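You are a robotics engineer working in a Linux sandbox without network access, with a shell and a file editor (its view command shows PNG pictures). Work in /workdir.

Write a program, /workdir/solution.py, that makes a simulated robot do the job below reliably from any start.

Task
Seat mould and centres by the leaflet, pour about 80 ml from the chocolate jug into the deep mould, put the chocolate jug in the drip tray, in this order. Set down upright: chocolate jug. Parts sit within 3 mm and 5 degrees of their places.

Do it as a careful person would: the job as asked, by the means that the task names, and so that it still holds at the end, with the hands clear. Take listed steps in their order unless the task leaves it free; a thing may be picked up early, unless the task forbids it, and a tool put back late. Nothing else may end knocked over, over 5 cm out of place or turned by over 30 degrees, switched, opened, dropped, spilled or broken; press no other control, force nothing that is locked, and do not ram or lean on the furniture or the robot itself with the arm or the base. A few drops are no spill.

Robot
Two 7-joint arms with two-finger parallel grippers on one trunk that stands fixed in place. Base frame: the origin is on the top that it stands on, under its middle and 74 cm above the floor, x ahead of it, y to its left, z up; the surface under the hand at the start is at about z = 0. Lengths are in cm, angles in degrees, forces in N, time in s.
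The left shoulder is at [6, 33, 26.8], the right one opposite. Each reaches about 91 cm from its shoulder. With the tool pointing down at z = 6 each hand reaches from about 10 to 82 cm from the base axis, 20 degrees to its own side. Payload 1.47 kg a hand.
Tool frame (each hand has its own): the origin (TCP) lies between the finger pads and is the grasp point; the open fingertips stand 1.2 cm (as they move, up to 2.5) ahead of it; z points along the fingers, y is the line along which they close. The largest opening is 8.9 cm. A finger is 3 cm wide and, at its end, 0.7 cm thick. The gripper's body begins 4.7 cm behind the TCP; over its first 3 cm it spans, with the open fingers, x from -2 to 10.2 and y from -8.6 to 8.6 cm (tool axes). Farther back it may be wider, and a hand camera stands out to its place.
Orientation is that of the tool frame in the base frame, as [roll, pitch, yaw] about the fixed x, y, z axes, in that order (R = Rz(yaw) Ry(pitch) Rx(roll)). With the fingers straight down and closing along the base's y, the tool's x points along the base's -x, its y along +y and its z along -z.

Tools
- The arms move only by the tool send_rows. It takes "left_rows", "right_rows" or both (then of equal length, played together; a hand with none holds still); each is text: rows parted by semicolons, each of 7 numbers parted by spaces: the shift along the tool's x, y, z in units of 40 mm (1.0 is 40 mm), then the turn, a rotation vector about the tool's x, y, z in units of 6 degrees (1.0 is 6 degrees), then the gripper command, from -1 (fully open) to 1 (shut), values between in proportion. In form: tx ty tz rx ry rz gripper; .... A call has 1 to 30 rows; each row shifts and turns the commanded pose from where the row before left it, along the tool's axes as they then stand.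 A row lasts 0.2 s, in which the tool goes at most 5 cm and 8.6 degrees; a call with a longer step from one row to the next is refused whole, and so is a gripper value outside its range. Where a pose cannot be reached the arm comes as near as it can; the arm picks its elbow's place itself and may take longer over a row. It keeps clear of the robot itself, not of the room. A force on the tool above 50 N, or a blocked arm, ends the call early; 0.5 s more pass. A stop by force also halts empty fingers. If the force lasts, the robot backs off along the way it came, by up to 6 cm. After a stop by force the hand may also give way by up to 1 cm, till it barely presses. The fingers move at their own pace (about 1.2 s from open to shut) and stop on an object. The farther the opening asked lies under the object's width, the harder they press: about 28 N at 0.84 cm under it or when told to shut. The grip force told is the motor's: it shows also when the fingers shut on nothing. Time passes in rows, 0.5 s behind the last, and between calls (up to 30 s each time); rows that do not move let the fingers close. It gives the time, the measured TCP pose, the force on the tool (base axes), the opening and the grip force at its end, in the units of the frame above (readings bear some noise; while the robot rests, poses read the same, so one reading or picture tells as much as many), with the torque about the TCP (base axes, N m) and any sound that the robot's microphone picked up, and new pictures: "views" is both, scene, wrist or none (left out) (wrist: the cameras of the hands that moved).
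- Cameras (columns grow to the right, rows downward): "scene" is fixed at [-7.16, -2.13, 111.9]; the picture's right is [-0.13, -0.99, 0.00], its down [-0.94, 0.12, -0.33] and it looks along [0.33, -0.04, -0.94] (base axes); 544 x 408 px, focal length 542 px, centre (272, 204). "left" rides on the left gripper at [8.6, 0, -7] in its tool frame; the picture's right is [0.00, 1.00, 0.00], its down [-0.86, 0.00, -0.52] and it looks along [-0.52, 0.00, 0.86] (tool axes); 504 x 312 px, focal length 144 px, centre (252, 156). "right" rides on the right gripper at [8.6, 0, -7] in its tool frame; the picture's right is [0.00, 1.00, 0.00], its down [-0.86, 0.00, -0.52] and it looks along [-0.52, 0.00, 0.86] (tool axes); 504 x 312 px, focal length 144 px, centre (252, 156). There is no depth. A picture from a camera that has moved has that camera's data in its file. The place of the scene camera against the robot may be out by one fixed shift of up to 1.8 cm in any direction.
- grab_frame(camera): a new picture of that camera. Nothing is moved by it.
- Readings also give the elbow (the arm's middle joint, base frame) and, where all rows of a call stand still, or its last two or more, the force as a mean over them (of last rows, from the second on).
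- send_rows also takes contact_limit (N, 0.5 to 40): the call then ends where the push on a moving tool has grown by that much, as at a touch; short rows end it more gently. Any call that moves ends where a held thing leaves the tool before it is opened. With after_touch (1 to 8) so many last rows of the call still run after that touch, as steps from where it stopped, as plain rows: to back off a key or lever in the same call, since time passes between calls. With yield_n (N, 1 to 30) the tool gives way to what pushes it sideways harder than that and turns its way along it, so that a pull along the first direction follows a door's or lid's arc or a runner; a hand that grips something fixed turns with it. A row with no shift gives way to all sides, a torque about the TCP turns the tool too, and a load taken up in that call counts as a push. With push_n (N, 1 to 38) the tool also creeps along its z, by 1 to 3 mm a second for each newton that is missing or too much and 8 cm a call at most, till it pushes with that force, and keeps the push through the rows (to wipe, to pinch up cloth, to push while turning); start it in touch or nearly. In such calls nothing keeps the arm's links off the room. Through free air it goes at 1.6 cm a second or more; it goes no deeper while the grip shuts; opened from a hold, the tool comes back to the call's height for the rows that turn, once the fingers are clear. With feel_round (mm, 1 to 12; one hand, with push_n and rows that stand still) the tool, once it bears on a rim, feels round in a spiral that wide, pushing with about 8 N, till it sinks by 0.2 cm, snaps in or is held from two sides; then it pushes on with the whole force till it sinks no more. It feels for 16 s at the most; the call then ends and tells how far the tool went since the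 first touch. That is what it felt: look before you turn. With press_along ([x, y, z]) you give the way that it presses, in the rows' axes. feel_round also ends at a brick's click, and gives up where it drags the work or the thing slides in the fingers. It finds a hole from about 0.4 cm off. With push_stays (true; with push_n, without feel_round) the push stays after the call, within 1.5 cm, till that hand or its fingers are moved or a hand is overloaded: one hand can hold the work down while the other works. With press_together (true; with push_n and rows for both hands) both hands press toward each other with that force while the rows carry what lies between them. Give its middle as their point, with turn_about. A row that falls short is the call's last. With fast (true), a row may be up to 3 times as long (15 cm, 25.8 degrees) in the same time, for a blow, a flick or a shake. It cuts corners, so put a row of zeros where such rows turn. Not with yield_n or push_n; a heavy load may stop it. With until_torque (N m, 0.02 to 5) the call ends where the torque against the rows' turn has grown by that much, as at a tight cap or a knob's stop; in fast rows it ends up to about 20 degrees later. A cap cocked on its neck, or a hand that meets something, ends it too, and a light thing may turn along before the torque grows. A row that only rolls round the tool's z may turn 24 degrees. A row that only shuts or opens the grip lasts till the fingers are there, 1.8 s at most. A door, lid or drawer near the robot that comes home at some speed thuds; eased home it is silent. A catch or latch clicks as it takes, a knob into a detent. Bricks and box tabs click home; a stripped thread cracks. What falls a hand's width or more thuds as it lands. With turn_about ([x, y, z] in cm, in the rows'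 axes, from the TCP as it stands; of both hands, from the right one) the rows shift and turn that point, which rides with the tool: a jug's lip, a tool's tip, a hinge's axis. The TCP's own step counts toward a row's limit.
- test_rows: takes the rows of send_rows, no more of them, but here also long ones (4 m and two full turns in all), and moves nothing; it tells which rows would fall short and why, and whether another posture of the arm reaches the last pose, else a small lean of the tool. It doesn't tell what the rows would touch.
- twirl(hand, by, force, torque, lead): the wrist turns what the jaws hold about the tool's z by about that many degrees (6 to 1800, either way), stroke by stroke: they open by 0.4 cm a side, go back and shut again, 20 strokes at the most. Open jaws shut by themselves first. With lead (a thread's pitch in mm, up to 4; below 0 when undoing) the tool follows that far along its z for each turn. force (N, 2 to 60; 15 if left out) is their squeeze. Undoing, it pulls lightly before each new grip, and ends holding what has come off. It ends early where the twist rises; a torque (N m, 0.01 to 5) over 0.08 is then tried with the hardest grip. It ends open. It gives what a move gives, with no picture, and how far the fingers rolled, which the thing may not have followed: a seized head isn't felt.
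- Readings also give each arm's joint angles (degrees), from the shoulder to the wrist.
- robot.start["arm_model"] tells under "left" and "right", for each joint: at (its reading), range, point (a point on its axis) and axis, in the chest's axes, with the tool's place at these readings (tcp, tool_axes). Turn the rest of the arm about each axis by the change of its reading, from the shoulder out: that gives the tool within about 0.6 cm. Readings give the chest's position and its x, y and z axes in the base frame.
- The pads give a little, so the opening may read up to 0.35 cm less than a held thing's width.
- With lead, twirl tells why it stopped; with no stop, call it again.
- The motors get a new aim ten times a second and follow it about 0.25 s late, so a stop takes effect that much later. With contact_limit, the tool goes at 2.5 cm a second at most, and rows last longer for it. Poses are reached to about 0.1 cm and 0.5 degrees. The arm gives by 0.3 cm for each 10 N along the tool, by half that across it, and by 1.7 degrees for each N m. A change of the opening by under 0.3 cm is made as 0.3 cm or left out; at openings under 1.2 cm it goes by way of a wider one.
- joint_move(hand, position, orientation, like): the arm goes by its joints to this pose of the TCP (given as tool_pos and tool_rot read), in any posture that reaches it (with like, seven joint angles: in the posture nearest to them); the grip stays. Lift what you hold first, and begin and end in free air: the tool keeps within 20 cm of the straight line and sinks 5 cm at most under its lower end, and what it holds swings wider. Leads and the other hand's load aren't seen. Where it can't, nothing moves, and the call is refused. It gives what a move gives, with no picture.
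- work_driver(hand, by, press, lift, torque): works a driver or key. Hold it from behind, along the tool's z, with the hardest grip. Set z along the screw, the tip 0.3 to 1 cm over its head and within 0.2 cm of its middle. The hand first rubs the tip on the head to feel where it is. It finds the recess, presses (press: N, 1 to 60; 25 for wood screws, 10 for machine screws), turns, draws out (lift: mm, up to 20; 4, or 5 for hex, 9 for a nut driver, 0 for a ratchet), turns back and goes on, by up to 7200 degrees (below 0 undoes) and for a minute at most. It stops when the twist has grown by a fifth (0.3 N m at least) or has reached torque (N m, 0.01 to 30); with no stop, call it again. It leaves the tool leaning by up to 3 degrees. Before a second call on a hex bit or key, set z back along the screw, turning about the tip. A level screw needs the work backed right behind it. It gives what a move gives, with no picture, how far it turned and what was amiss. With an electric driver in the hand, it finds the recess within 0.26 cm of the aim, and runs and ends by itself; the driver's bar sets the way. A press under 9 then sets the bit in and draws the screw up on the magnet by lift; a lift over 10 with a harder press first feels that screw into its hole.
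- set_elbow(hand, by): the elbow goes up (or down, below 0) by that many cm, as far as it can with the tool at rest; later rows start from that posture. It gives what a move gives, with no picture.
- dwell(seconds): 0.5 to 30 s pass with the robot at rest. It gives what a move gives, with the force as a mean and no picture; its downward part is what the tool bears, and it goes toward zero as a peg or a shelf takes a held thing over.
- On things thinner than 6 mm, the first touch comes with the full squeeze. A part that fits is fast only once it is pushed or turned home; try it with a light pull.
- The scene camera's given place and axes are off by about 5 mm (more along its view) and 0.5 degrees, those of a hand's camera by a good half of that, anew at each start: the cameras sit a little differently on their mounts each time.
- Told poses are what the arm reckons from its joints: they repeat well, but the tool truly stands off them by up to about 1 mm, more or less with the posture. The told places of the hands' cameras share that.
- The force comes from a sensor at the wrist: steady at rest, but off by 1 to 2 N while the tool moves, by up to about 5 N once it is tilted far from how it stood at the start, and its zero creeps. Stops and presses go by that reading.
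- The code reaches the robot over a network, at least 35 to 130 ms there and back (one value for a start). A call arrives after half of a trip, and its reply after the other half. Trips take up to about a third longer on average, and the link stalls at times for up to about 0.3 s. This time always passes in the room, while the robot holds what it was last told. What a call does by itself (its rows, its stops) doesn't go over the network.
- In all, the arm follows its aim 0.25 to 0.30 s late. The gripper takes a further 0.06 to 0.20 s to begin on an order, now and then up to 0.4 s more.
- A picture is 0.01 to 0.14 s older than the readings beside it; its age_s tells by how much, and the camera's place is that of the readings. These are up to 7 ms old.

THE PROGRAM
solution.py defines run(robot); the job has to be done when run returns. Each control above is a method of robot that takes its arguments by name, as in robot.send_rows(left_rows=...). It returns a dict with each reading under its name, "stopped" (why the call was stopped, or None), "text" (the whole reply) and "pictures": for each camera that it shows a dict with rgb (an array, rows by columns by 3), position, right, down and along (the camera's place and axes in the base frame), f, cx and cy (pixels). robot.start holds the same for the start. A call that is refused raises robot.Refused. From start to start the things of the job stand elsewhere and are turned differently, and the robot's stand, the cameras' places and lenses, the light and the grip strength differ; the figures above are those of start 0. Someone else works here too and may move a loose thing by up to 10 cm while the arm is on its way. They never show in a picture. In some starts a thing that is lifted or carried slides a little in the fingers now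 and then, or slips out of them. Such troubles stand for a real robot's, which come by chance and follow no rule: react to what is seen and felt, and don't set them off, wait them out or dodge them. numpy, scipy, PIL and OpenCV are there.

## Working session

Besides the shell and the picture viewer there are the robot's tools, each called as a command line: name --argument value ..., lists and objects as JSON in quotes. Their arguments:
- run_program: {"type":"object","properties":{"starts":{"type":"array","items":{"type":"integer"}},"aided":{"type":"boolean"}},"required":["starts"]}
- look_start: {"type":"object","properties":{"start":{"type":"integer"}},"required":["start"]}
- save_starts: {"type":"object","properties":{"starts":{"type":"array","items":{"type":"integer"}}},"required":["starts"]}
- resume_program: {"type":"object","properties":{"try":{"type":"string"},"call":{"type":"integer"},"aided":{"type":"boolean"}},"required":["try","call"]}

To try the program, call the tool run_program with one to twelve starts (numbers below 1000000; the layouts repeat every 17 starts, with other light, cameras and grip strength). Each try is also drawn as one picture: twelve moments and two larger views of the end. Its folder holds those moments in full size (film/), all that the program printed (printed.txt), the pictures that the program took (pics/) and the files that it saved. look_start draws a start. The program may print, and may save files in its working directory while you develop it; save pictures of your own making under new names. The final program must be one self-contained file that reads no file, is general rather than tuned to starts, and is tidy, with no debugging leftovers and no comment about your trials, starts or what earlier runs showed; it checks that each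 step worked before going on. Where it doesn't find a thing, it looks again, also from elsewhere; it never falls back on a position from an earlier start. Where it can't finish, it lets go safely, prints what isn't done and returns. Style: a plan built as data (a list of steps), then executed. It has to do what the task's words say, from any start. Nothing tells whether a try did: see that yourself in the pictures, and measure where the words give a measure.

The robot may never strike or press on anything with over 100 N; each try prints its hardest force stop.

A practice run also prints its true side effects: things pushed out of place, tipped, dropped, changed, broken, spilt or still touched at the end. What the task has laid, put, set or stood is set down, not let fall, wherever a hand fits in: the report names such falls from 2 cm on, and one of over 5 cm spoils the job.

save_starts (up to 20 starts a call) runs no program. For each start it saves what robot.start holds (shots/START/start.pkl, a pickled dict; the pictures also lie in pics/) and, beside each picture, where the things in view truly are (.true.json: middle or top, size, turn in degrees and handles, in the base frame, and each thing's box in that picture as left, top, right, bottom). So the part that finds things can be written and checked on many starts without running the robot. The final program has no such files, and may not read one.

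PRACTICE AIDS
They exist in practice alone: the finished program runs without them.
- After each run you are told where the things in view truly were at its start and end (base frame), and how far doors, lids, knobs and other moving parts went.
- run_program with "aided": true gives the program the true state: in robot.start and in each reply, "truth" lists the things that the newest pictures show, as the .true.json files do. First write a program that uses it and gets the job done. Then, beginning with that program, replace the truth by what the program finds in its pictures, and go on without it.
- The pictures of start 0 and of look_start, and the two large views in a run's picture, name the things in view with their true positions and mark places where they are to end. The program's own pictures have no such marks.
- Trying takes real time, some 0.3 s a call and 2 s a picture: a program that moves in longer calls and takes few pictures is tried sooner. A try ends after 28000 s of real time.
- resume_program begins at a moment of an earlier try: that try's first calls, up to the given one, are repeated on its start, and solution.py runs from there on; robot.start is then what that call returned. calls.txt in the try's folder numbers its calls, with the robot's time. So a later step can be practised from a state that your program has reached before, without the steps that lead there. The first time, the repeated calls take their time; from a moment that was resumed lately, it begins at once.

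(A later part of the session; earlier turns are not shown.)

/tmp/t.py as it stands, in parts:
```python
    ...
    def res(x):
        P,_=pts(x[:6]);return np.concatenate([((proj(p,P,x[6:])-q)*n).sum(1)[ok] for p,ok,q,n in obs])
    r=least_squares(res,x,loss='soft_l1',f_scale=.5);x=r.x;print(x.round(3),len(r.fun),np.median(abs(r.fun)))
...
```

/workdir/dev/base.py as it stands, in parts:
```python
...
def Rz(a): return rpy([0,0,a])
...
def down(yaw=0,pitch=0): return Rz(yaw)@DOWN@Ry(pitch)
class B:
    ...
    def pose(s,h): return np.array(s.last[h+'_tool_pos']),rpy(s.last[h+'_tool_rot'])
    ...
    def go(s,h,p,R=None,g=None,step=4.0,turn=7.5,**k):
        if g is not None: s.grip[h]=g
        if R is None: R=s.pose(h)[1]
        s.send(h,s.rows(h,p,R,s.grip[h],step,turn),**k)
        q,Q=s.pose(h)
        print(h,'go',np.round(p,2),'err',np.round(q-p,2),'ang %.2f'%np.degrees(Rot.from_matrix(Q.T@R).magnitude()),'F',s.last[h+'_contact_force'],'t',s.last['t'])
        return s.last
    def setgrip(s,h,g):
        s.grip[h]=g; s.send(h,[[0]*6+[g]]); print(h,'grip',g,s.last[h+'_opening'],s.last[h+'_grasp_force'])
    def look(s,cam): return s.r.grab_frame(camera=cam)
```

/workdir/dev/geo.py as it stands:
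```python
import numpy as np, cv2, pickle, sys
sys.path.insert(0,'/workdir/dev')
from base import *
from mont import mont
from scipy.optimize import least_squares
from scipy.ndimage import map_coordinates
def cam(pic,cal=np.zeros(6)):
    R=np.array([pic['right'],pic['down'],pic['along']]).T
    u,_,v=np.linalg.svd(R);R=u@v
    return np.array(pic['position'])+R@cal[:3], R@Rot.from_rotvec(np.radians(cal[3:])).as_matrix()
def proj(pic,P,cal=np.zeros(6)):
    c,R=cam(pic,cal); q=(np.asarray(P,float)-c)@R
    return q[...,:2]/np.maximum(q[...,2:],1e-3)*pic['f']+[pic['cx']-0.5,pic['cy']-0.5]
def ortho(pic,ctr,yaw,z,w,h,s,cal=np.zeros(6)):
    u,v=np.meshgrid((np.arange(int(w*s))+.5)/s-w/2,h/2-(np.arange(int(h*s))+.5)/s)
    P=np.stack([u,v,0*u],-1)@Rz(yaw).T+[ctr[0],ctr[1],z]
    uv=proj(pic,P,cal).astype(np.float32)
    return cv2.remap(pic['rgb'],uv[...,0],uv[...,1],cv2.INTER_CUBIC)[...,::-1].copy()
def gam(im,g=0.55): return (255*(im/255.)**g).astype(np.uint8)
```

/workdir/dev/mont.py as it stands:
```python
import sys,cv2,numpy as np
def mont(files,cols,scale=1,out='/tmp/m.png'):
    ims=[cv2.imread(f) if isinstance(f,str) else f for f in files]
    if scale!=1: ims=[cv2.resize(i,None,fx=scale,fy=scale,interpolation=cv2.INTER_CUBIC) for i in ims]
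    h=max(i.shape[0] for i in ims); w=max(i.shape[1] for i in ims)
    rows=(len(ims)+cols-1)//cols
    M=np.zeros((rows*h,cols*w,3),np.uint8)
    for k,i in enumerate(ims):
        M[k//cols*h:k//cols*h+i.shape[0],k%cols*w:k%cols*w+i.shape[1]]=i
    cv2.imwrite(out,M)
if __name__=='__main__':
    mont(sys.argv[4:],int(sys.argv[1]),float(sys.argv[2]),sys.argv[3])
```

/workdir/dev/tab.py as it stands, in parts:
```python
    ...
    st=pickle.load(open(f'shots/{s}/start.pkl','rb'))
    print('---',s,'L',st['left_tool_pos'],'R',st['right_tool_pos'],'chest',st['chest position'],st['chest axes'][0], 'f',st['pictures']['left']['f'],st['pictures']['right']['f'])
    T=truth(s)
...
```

View /tmp/b.png

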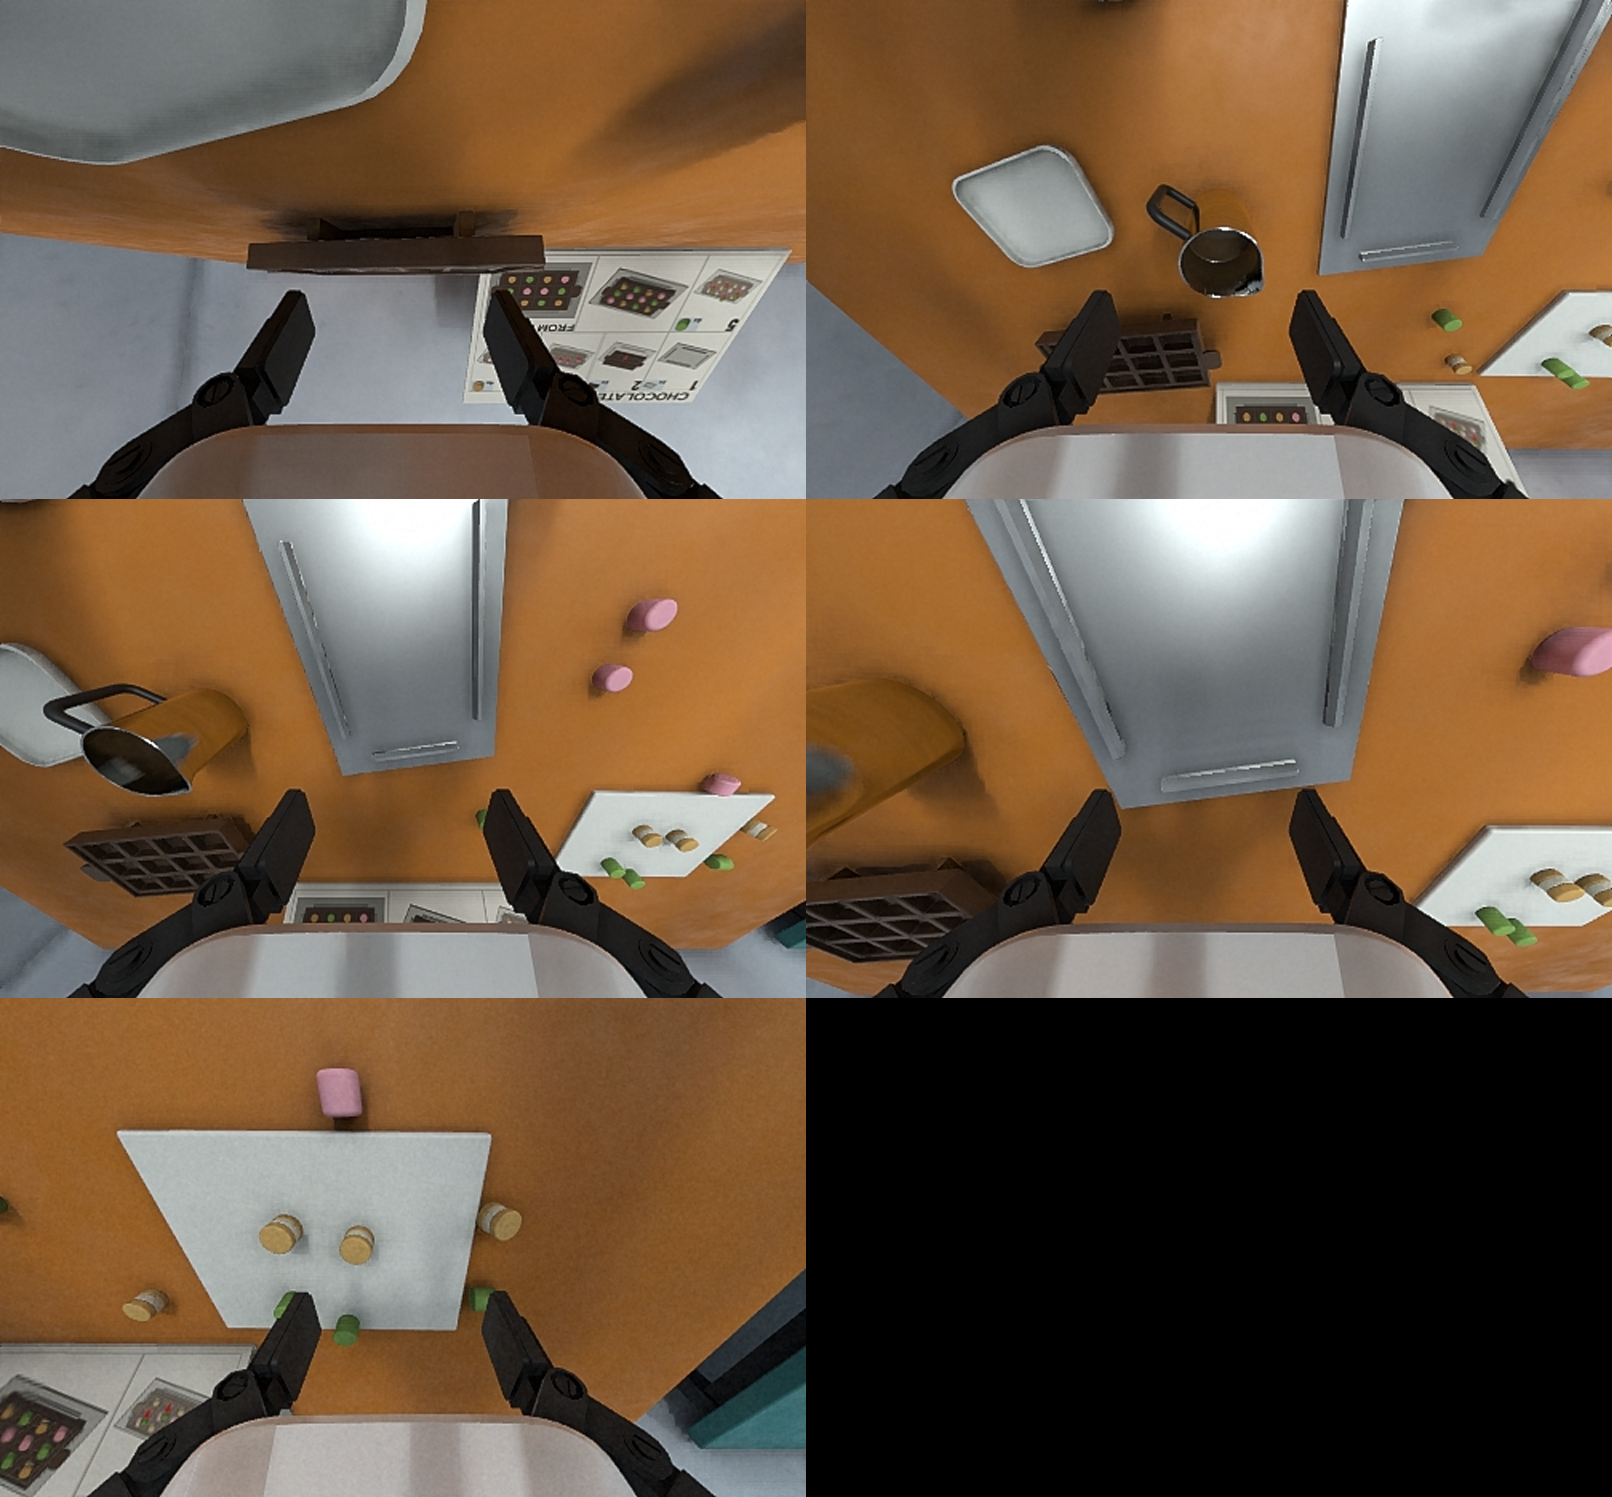

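View /tmp/c.png

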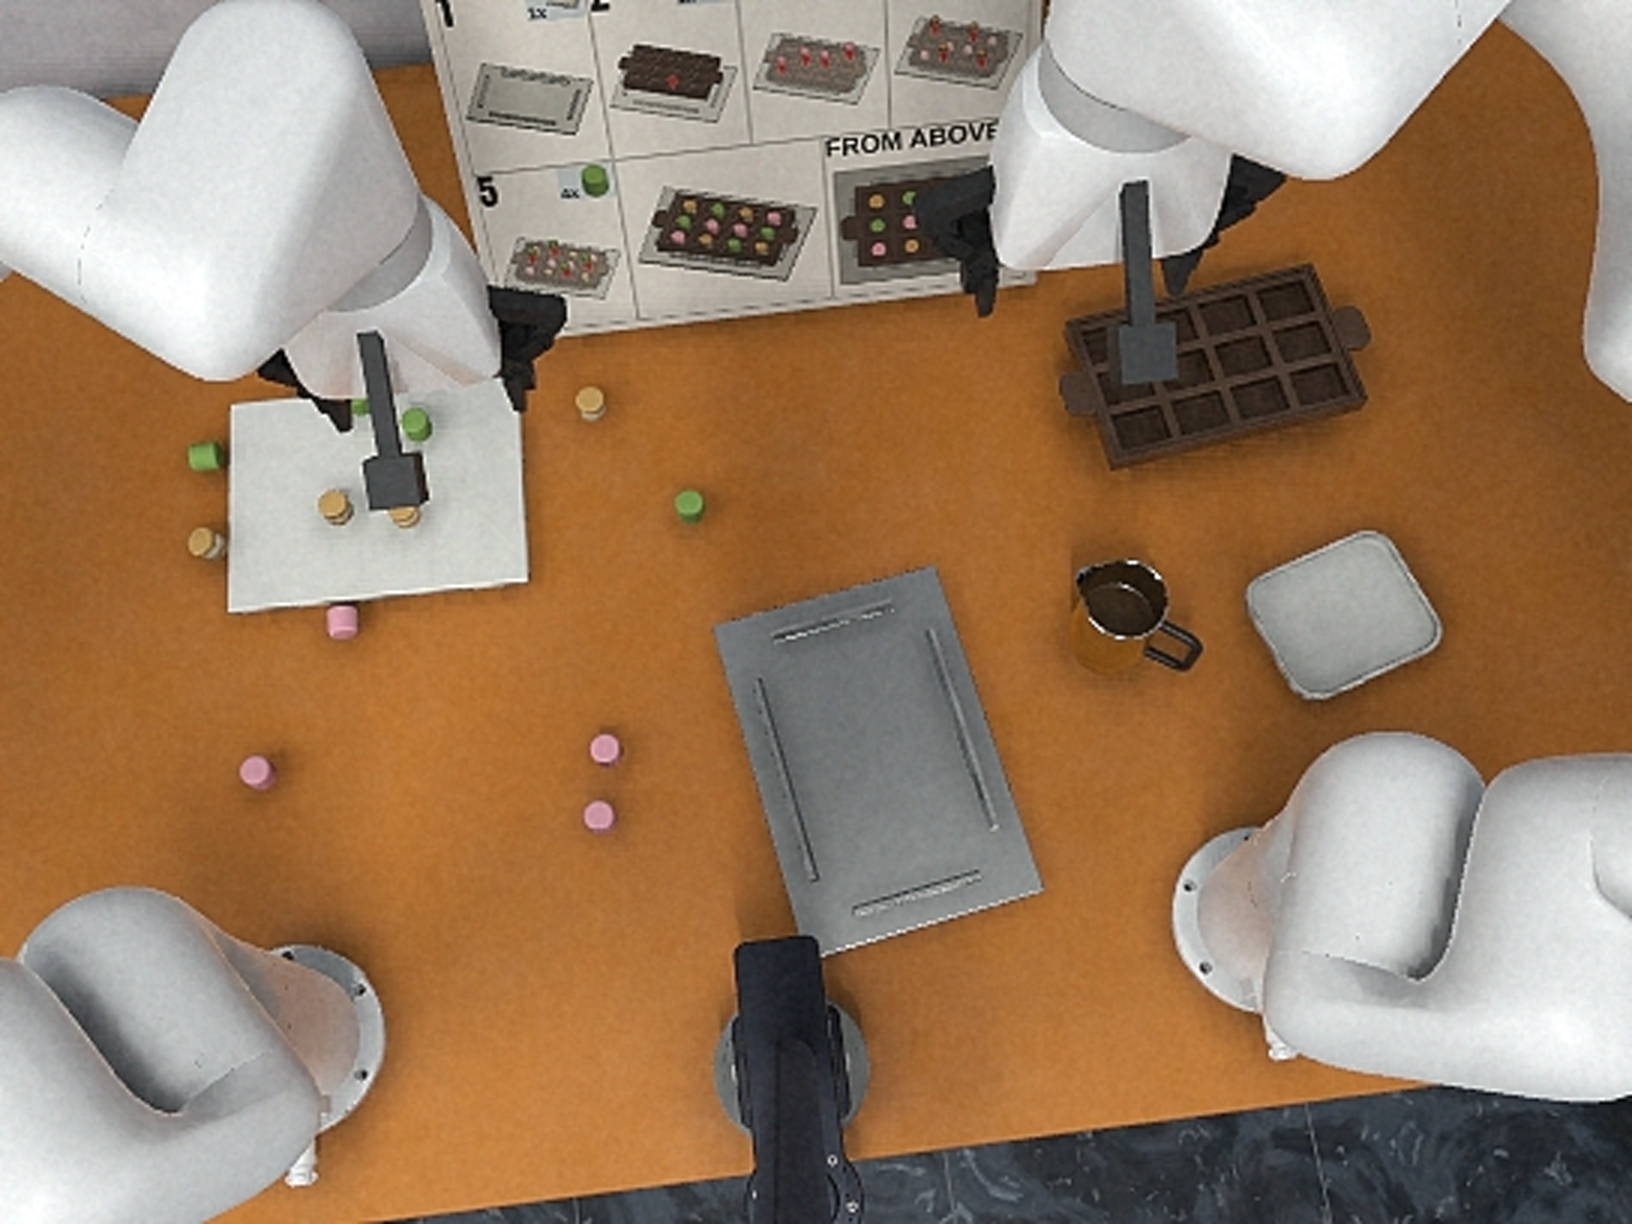

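```bash
cd /workdir; cat > py <<'E'
#!/bin/bash
PYTHONPATH=/workdir/dev:/workdir:$PYTHONPATH exec python3 "$@"
E
chmod +x py; rm /tmp/?.png; ./py /tmp/t.py
```

```text
[ 2.0837e+01 -8.1740e+00  1.5512e+01  3.9340e+00  2.1389e+01  1.4512e+01
  2.2200e-01  1.1000e-02 -5.5600e-01 -2.2400e-01  1.6890e+00 -6.1340e+00] 530 0.199113509085141
[ 2.0838e+01 -8.1770e+00  1.4806e+01  3.7390e+00  2.1399e+01  1.4524e+01
  2.1200e-01 -1.8000e-02 -3.7500e-01 -1.8700e-01  1.5310e+00 -5.4630e+00] 534 0.23629709672858312
[ 2.0838e+01 -8.1750e+00  1.5164e+01  3.8190e+00  2.1474e+01  1.4570e+01
  2.0700e-01  1.4000e-02 -5.1500e-01 -1.9600e-01  1.6400e+00 -5.8000e+00] 534 0.24435774242173883
[ 2.0837e+01 -8.1760e+00  1.4580e+01  3.7100e+00  2.1505e+01  1.4595e+01
  2.0300e-01  1.0000e-03 -4.3500e-01 -1.8200e-01  1.4910e+00 -5.2350e+00] 534 0.2428110365900197
[ 2.0838e+01 -8.1760e+00  1.5345e+01  3.7390e+00  2.1591e+01  1.4650e+01
  2.0300e-01  1.9000e-02 -5.3700e-01 -1.9500e-01  1.7010e+00 -5.9700e+00] 534 0.24366466523653146
```

```bash
cd /workdir; sed -i 's/return np.concatenate(\[((proj(p,P,x\[6:\])-q)\*n).sum(1)\[ok\] for p,ok,q,n in obs\])/return np.concatenate([((proj(p,P,x[6:])-q)*n).sum(1)[ok] for p,ok,q,n in obs]+[x[6:]*3,(x[3:6]-[.3,25,17])*100])/; s/loss=.soft_l1.,f_scale=.5/loss="huber",f_scale=3/' /tmp/t.py; sed -i '1a np.set_printoptions(suppress=True,linewidth=200)' /tmp/t.py; echo 'np.set_printoptions(suppress=True,linewidth=200)' >> dev/geo.py; ./py /tmp/t.py
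```

```text
[20.8   -8.184  9.233  0.3   25.004 16.995  0.178 -0.064 -0.093 -0.139  0.147 -0.012] 539 0.2038859570747471
[20.802 -8.186  9.196  0.3   25.003 16.996  0.166 -0.061 -0.092 -0.132  0.17   0.002] 544 0.24014180369758303
[20.802 -8.187  9.208  0.3   25.003 16.995  0.161 -0.038 -0.086 -0.083  0.182  0.006] 544 0.24486689087259117
[20.802 -8.186  9.196  0.3   25.003 16.996  0.164 -0.059 -0.092 -0.129  0.174  0.003] 544 0.24670535944511934
[20.802 -8.187  9.21   0.3   25.003 16.996  0.159 -0.04  -0.087 -0.092  0.185  0.006] 544 0.24508801169327682
```

View /tmp/b.png

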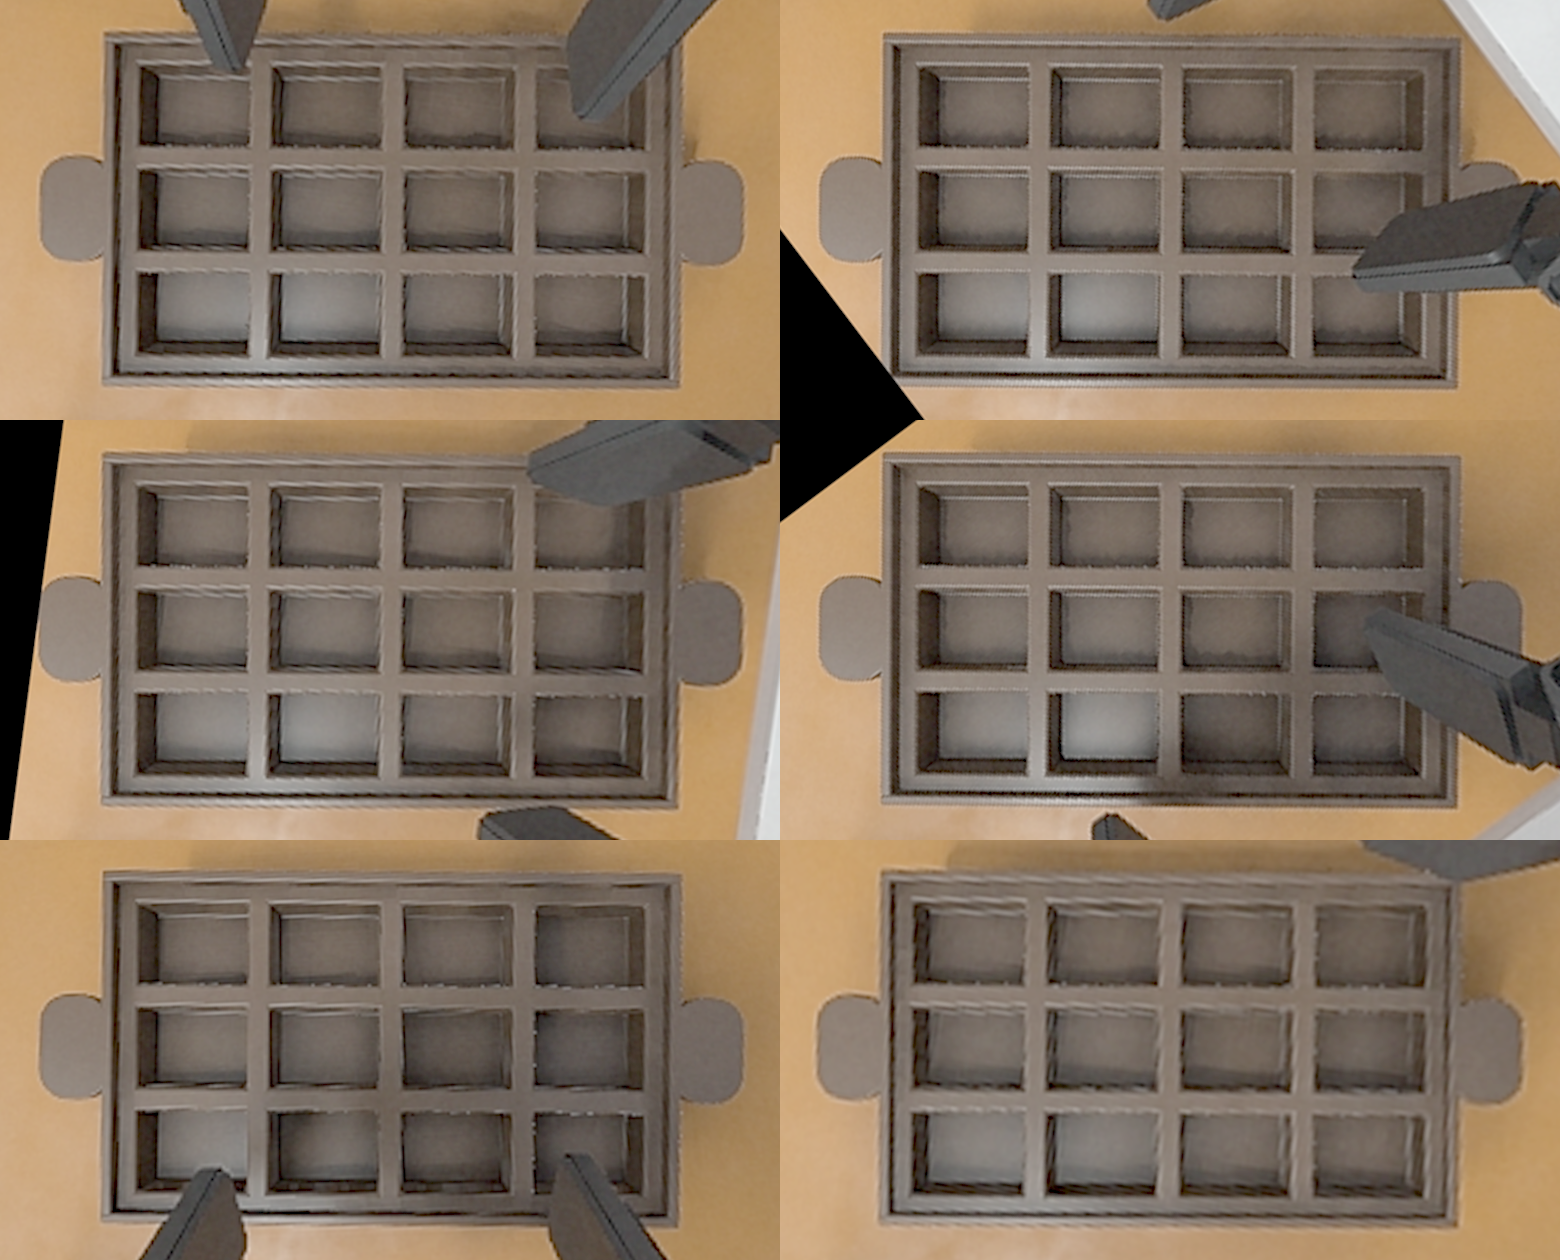

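```bash
cd /workdir; cat > /tmp/t2.py <<'E'
from geo import *
S=pickle.load(open('runs/004_start0/S.pkl','rb'));cal=np.load('/tmp/cal.npy')
C=[s for s in S if s['tag']=='carrier'];J=[s for s in S if s['tag']=='jug'];F=[s for s in S if s['tag']=='fing'];T=[s for s in S if s['tag']=='tray']
mont([ortho(s['pic'],(20.8,-8.19),9.2,1.4,26,18,20,cal) for s in C[:2]]+[ortho(T[1]['pic'],(26.7,-43.1),-73,1.0,13,11,32,cal)]+[gam(ortho(s['pic'],(26.2,-27.4),-128,8.5,13,9,40,cal),.6) for s in J[:3]]+[cv2.resize(gam(s['pic']['rgb'][130:260,162:342,::-1],.6),None,fx=2.8,fy=2.8,interpolation=cv2.INTER_CUBIC) for s in (F[2],F[4],F[6])],3,1,'/tmp/a.png')
E
./py /tmp/t2.py
```

```text
(no output)
```

View /tmp/a.png

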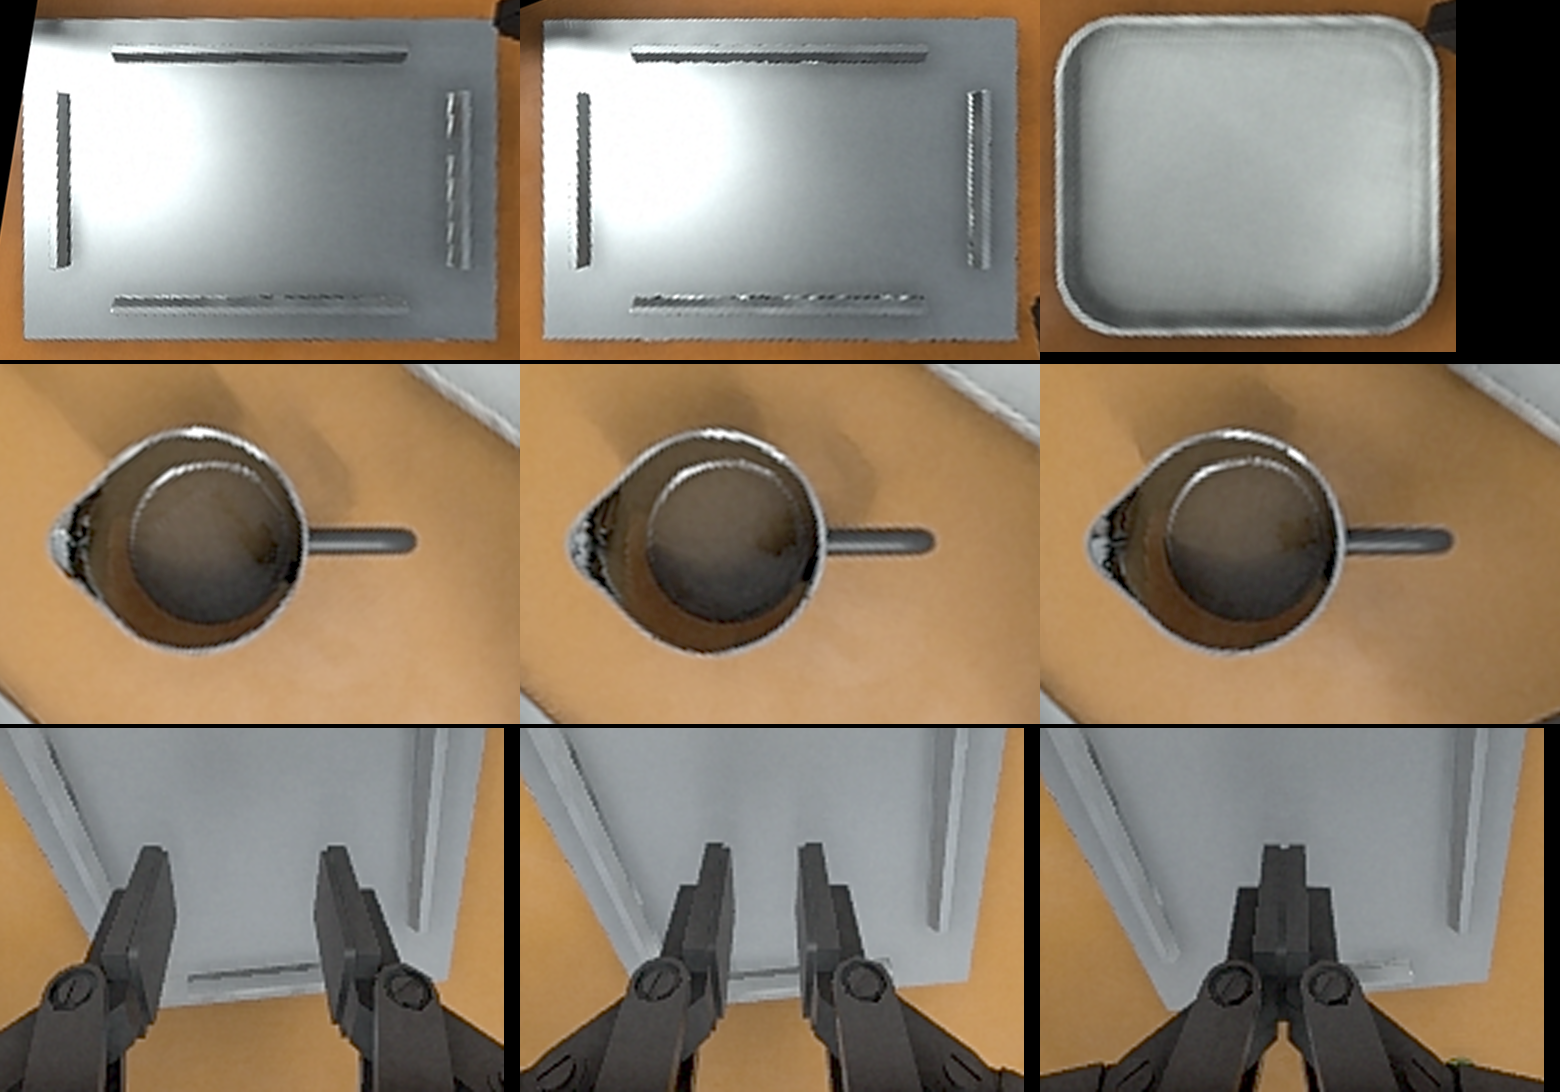

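```bash
cd /workdir
mkdir -p src; cat > dev/kin.py <<'E'
import numpy as np
def turn(axis, angle):
    """Rotation matrices about unit axes by angles in degrees (both may be batches)."""
    axis = np.asarray(axis, float)
    angle = np.radians(np.asarray(angle, float))[..., None, None]
    cross = np.cross(np.eye(3), axis[..., None, :])
    return np.eye(3) + np.sin(angle) * cross + (1 - np.cos(angle)) * (cross @ cross)
def unit(v):
    v = np.asarray(v, float)
    return v / np.maximum(np.linalg.norm(v, axis=-1, keepdims=True), 1e-9)
def dot(a, b):
    return (a * b).sum(-1)
def apply(rot, v):
    return (rot @ np.asarray(v, float)[..., None])[..., 0]
def wrap(angle, period=360.0):
    return (angle + period / 2) % period - period / 2
def angle_about(axis, a, b):
    """The turn about an axis that brings a nearest to b."""
    return np.degrees(np.arctan2(dot(axis, np.cross(a, b)), dot(a, b) - dot(axis, a) * dot(axis, b)))
def turns_giving(axis, a, b, value):
    """Both turns about an axis after which a . b equals value; nan where there is none."""
    fixed = dot(axis, a) * dot(axis, b)
    size = np.hypot(dot(axis, np.cross(a, b)), dot(a, b) - fixed)
    with np.errstate(invalid="ignore", divide="ignore"):
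        spread = np.degrees(np.arccos((value - fixed) / size))
    middle = angle_about(axis, a, b)
    return np.stack([middle + spread, middle - spread])
class Kinematics:
    def __init__(self, start, hand):
        model = start["arm_model"][hand]
        chest, origin = np.array(start["chest axes"]), np.array(start["chest position"])
        self.zero = np.array(model["at"])
        self.low, self.high = np.array(model["range"]).T
        self.point = np.array(model["point"]) @ chest + origin
        self.axis = unit(np.array(model["axis"]) @ chest)
        self.tcp = np.array(model["tcp"]) @ chest + origin
        u, _, v = np.linalg.svd((np.array(model["tool_axes"]) @ chest).T)
        self.rot = u @ v
        self.shoulder = self.point[0]
    def forward(self, q):
        """Joint points, tool position and tool rotation for a batch of postures."""
        q = np.atleast_2d(q)
        rot, at, points = np.eye(3), np.tile(self.point[0], (len(q), 1)), []
        for j, ahead in enumerate([*self.point[1:], self.tcp]):
            points.append(at)
            rot = rot @ turn(self.axis[j], q[:, j] - self.zero[j])
            at = at + rot @ (ahead - self.point[j])
        return np.stack(points, 1), at, rot @ self.rot
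    def postures(self, pos, rot, margin=4.0):
        """All postures that give this tool pose, sampled over the last joint's angle."""
        a, s, elbow, wrist = self.axis, self.shoulder, self.point[3], self.point[5]
        d7 = np.arange(self.low[6] + margin, self.high[6] - margin, 2.0) - self.zero[6]
        whole = rot @ self.rot.T
        six = whole @ turn(a[6], -d7)
        reach = pos + whole @ (self.point[6] - self.tcp) + six @ (wrist - self.point[6]) - s
        fore, upper = wrist - elbow, elbow - s
        d4 = turns_giving(a[3], fore, upper, (dot(reach, reach) - fore @ fore - upper @ upper) / 2)
        d4 = np.where(abs(wrap(d4[0] + self.zero[3] - 90)) < abs(wrap(d4[1] + self.zero[3] - 90)), *d4)
        bend = turn(a[3], d4)
        line, aim = unit(upper + bend @ fore), unit(reach)
        normal = unit(np.cross(line, aim))
        swing = turn(normal, angle_about(normal, line, aim))
        three = turn(aim, turns_giving(aim, swing @ bend @ a[4], six @ a[5], a[4] @ a[5])) @ swing
        rest = np.swapaxes(three @ bend, -1, -2) @ six
        d5 = angle_about(a[4], a[5], rest @ a[5])
        d6 = angle_about(a[5], a[4], turn(a[4], -d5) @ rest @ a[4])
        d2 = turns_giving(a[1], a[2], a[0], dot(three @ a[2], a[0]))
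        d1 = angle_about(a[0], turn(a[1], d2) @ a[2], three @ a[2])
        d3 = angle_about(a[2], a[1], turn(a[1], -d2) @ turn(a[0], -d1) @ three @ a[1])
        q = np.stack(np.broadcast_arrays(d1, d2, d3, d4, d5, d6, d7), -1).reshape(-1, 7) + self.zero
        middle = (self.low + self.high) / 2
        q = wrap(q - middle) + middle
        return q[((q > self.low + margin) & (q < self.high - margin)).all(1)]
E
cat > /tmp/t.py <<'E'
from geo import *; from kin import *; import time
st=pickle.load(open('shots/0/start.pkl','rb'))
for h in ['left','right']:
    K=Kinematics(st,h)
    for p,R in [([30,0,6],down(180)),([30,0,6],down(0)),([85,K.shoulder[1]*.4,6],down(200,55)),([22,K.shoulder[1]*.5,6],down(90))]:
        t=time.time();q=K.postures(np.array(p,float),R);t=time.time()-t
        if not len(q): print('none');continue
        J,P,RR=K.forward(q)
        c=(q[:,2]/60)**2+(q[:,4]/70)**2
        print(h,len(q),round(t,4),abs(P-p).max().round(3),abs(RR-R).max().round(4),q[c.argmin()].round(0),J[c.argmin(),3].round(1))
S=pickle.load(open('runs/004_start0/S.pkl','rb'))
for s in S[::5]: print((K.forward(s['q'])[1][0]-s['pose'][0]).round(2))
E
./py /tmp/t.py
cat > /tmp/x.py <<'E'
def run(robot):
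    import pickle,time
    b=B(robot); S=[]; K={h:Kinematics(robot.start,h) for h in('left','right')}
    def snap(h,tag):
        r=b.look(h); S.append(dict(tag=tag,hand=h,pic=r['pictures'][h],pose=b.pose(h) if h!='scene' else None))
    def jm(h,p,R):
        q=K[h].postures(np.array(p,float),R); q=q[((q[:,2]/60)**2+(q[:,4]/70)**2).argmin()]
        t=time.time()
        try: b.last=robot.joint_move(hand=h,position=[float(v) for v in p],orientation=[float(v) for v in Rot.from_matrix(R).as_euler('xyz',degrees=True)],like=[float(v) for v in q])
        except robot.Refused as e: print('REFUSED',e); return
        print('jm',h,q.round(0),b.last[h+'_joint angles'],(b.pose(h)[0]-p).round(2),b.last['t'],round(time.time()-t,1),b.last['stopped'],[k for k in b.last if not k.startswith(('left','right'))])
    def G(w): return 1-2*w/8.89
    def tr(name,near=None):
        T=[t for t in b.look('scene')['truth'] if name in t['name']]
        if near is not None: T=[t for t in T if np.hypot(*(np.array(t['centre'][:2])-near[:2]))<3]
        print('   TRUTH',[(t['centre'],t['yaw'],t['tilt']) for t in T])
    jm('left',[35,40,25],down(120))
    h='right'
    jm(h,[38,-18,15],down(200))
    for w in [8.89,5.7,4.4,2.0,0.8]:
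        b.go(h,[38,-18,3.2],down(200),g=G(w)); b.setgrip(h,G(w))
        b.go(h,[38,-18,0.5],contact_limit=2,step=0.15); r=robot.dwell(seconds=1); print('touch',w,r[h+'_opening'],r[h+'_tool_pos'],r[h+'_mean force'])
    b.go(h,[38,-18,12],down(200),g=G(5.6))
    M=np.array([46.6,-37.2,0]); RM=Rz(-82)
    gp=M+RM@[-2.3,0,0]; R=down(-82+180)
    jm(h,gp+[0,0,12],R)
    b.go(h,gp+[0,0,6.5],R); b.go(h,gp+[0,0,3.5],R,contact_limit=2,step=0.15); print('cavity floor',b.pose(h)[0]); z=b.pose(h)[0][2]+0.35
    b.go(h,gp+[0,0,z],R); print(robot.dwell(seconds=2)[h+'_mean force']); b.setgrip(h,1); snap(h,'mouldgrip')
    b.go(h,gp+[0,0,z+4],R,step=1); print(robot.dwell(seconds=2)['text'][400:]); tr('mould'); snap(h,'mouldheld')
    C=np.array([20.75,-8.2,0]); gp=C+Rz(9.1)@[-2.3,0,0]; R=down(9.1+180)
    b.go(h,[38,-12,16],down(140),step=2,turn=5); b.go(h,gp+[0,0,z+1],R,step=2,turn=5); tr('mould'); snap(h,'mouldheld')
    b.go(h,gp+[0,0,z-3],R,contact_limit=3,step=0.15); tr('mould'); b.setgrip(h,G(5.6)); b.go(h,gp+[0,0,12],R); tr('mould'); snap(h,'seated')
    # divider height
    b.go(h,C+[0,0,6],down(9.1+90),g=G(0.2)); b.setgrip(h,G(0.2));b.go(h,C+[0,0,2],contact_limit=2,step=0.15); r=robot.dwell(seconds=1); print('divider',r[h+'_opening'],r[h+'_tool_pos'],r[h+'_mean force'])
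    b.go(h,C+[0,0,12]); jm(h,[35,-35,28],down(200))
    h='left'
    for (x,y,z0),w,cav in [((23.2,10.4,0),1.88,(-2.3,0)),((18.5,11.2,0),0,(2.3,0)),((40.9,2.8,0),0,(6.9,0)),((50.2,9.4,0),0,(6.9,3.6))]:
        R=down(-170); jm(h,[x,y,12],R); b.setgrip(h,G(3.4)); b.go(h,[x,y,z0+1.35+2.45],R,step=2); snap(h,'pre')
        b.setgrip(h,G(w)); snap(h,'cgrip'); b.go(h,[x,y,10],R); snap(h,'cheld'); tr('centre',[x,y])
        gp=C+Rz(9.1)@[*cav,0]; R=down(9.1-90); b.go(h,gp+[0,0,10],R); b.go(h,gp+[0,0,5],R);b.go(h,gp+[0,0,3.5],R,contact_limit=1.5,step=0.1); b.setgrip(h,G(2.6)); b.go(h,gp+[0,0,10],R); tr('centre',gp); snap(h,'placed')
    pickle.dump(S,open('S.pkl','wb'))
E
cat dev/base.py dev/kin.py /tmp/x.py > solution.py
```

```text
left 180 0.002 0.006 0.0 [ 47.   6.   7. 142.  -1.  33.  55.] [11.2 26.5 55.4]
left 190 0.0017 0.006 0.0 [  47.    6.    7.  142.   -1.   33. -125.] [11.2 26.6 55.4]
left 100 0.002 0.005 0.0 [ 41.  72. -41.  65. -23.  14.  79.] [30.3 16.7 32.2]
left 232 0.0015 0.006 0.0 [ 45. -30.   2. 176.   1.  34. -45.] [-1.3 40.1 54.8]
right 180 0.0022 0.002 0.0 [ 61.   6.  -7. 142.   1.  33.  53.] [ 10.5 -26.1  55.4]
right 190 0.0017 0.002 0.0 [  61.    6.   -7.  142.    1.   33. -127.] [ 10.6 -26.1  55.4]
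right 169 0.0018 0.002 0.0 [  5.  65.  13.  75.  -4. -13. -11.] [ 34.5 -29.5  34.6]
right 229 0.0016 0.002 0.0 [ 45. -30.   2. 176.   1.  34. 135.] [ -1.3 -40.1  54.8]
[ 0.07 -0.01 -0.  ]
[ 0.06 -0.03  0.  ]
[ 0.03 -0.06  0.02]
[-0.01  0.07 -0.  ]
[ 0.02 -0.01  0.01]
[0.05 0.01 0.01]
```

run_program --starts '[0]' --aided true

```text
start 0: the program ran to its end; ended at 153 s after 114 calls; force stops 1, the hardest at 50 N; side effects: centre marzipan broken; picture: runs/005_start0/film.png
truly, at the start (base frame, cm): steel carrier middle [20.7, -8.2, 0.7], turned 9.0 degrees; deep mould middle [46.6, -37.2, 3.0], turned -82.0 degrees; marshmallow centre middle [24.6, 34.8, 1.0], turned -32.0 degrees; biscuit centre middle [42.3, 38.3, 1.3], turned -122.0 degrees; marzipan centre middle [49.6, 38.5, 1.0], turned 179.0 degrees; biscuit centre middle [43.8, 28.7, 1.8], turned 21.0 degrees; marzipan centre middle [52.6, 26.8, 1.8], turned 75.0 degrees; marshmallow centre middle [35.1, 28.6, 1.0], turned -89.0 degrees; marshmallow centre middle [23.2, 10.4, 1.0], turned -125.0 degrees; marzipan centre middle [49.8, 22.5, 1.8], turned 76.0 degrees; biscuit centre middle [42.9, 23.7, 1.8], turned 46.0 degrees; marzipan centre middle [40.9, 2.8, 1.0], turned 42.0 degrees; biscuit centre middle [50.2, 9.4, 1.0], turned 78.0 degrees; marshmallow centre middle [18.5, 11.2, 1.0], turned -159.0 degrees; chocolate jug middle [26.2, -27.4, 4.3], turned -128.0 degrees; drip tray top [26.7, -43.1, 0.4], turned -73.0 degrees
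truly, at the end (base frame, cm): steel carrier middle [20.7, -8.2, 0.7], turned 9.0 degrees; deep mould middle [20.7, -8.2, 1.5], turned 9.0 degrees; marshmallow centre middle [24.6, 34.8, 1.0], turned -32.0 degrees; biscuit centre middle [43.8, 28.7, 1.8], turned 21.0 degrees; marzipan centre middle [52.6, 26.8, 1.8], turned 75.0 degrees; marshmallow centre middle [18.6, -8.6, 1.9], turned -31.0 degrees; marzipan centre middle [49.8, 22.5, 1.8], turned 76.0 degrees; marzipan centre middle [27.6, -7.1, 1.9], turned 130.0 degrees; biscuit centre middle [27.0, -3.7, 1.9], turned 168.0 degrees; marshmallow centre middle [10.7, 17.2, 1.0], turned -160.0 degrees; chocolate jug middle [26.2, -27.4, 4.3], turned -128.0 degrees; drip tray top [26.7, -43.1, 0.4], turned -73.0 degrees; mould rest middle [46.6, -37.2, 1.0], turned -82.0 degrees; drip tray middle [26.7, -43.1, 0.6], turned -73.0 degrees; white board middle [45.4, 26.0, 0.4], turned -91.0 degrees; leaflet middle [66.3, -4.8, 13.3], turned -90.0 degrees
anged by as much as was asked; the commanded pose now lies on the row's line, as far along as the tool got
left go [23.02 -7.84  3.5 ] err [ 0.02 -0.04  0.76] ang 0.37 F [-0.2, 0.1, 0.1] t 115.3
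left grip 0.4150731158605174 2.6 0.1
left go [23.02 -7.84 10.  ] err [-0.06  0.02  0.01] ang 0.28 F [-0.2, -0.1, -0.2] t 117.8
   TRUTH []
jm left [ 40.   7.   1. 128.  -0.  45.  51.] [34.1, 6.9, 6.8, 127.9, -1.0, 45.0, 51.9] [ 0.03 -0.02 -0.02] 121.2 1.9 None ['stopped', 'text', 't', 'chest position', 'chest axes', 'stops so far', 'truth', 'pictures']
left grip 0.235095613048369 3.41 0.0
left go [40.9  2.8  3.8] err [-0.02  0.08  0.04] ang 0.30 F [-0.3, 0.0, 0.0] t 123.9
left grip 1.0 1.61 28.2
left go [40.9  2.8 10. ] err [ 0.02 -0.07  0.09] ang 0.22 F [0.0, 0.0, 0.5] t 126.7
   TRUTH [([40.9, 2.7, 7.2], 42.0, 0)]
left go [27.56 -7.11 10.  ] err [-0.05  0.06 -0.08] ang 0.36 F [0.1, 0.0, -0.1] t 130.0
left go [27.56 -7.11  5.  ] err [ 0.02  0.03 -0.08] ang 0.47 F [0.0, -0.2, -0.3] t 131.1
STOP stopped in row 4 (left hand): the force on the tool changed by as much as was asked; the commanded pose now lies on the row's line, as far along as the tool got
left go [27.56 -7.11  3.5 ] err [0.07 0.01 1.25] ang 0.47 F [-0.2, -0.2, 0.2] t 132.6
left grip 0.4150731158605174 2.64 0.1
left go [27.56 -7.11 10.  ] err [-0.04 -0.06  0.07] ang 0.42 F [0.0, -0.3, 0.3] t 134.8
   TRUTH [([27.6, -7.1, 1.9], 130.0, 0)]
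jm left [ 24.  14.   4. 119.  -1.  48.  39.] [26.5, 13.6, 1.6, 118.6, -0.3, 47.9, 38.5] [-0.01  0.    0.02] 138.3 1.8 None ['stopped', 'text', 't', 'chest position', 'chest axes', 'stops so far', 'truth', 'pictures']
left grip 0.235095613048369 3.43 0.0
left go [50.2  9.4  3.8] err [ 0.04  0.01 -0.03] ang 0.32 F [-0.3, -0.3, -0.2] t 141.0
left grip 1.0 2.05 27.6
left go [50.2  9.4 10. ] err [-0.05  0.01  0.04] ang 0.30 F [-0.1, 0.0, -0.1] t 143.9
   TRUTH [([50.1, 9.4, 7.2], 79.0, 1)]
left go [26.99 -3.55 10.  ] err [0.03 0.   0.01] ang 0.37 F [-0.3, 0.0, -0.1] t 147.2
left go [26.99 -3.55  5.  ] err [-0.   -0.03  0.  ] ang 0.28 F [-0.2, -0.1, 0.2] t 148.2
STOP stopped in row 6 (left hand): the force on the tool changed by as much as was asked; the commanded pose now lies on the row's line, as far along as the tool got
left go [26.99 -3.55  3.5 ] err [-0.01 -0.03  1.23] ang 0.28 F [-0.1, 0.3, 0.1] t 150.0
left grip 0.4150731158605174 2.6 0.1
left go [26.99 -3.55 10.  ] err [-0.04  0.05  0.  ] ang 0.24 F [0.0, -0.2, 0.2] t 152.3
   TRUTH [([27.0, -3.7, 1.9], 168.0, 0)]
```

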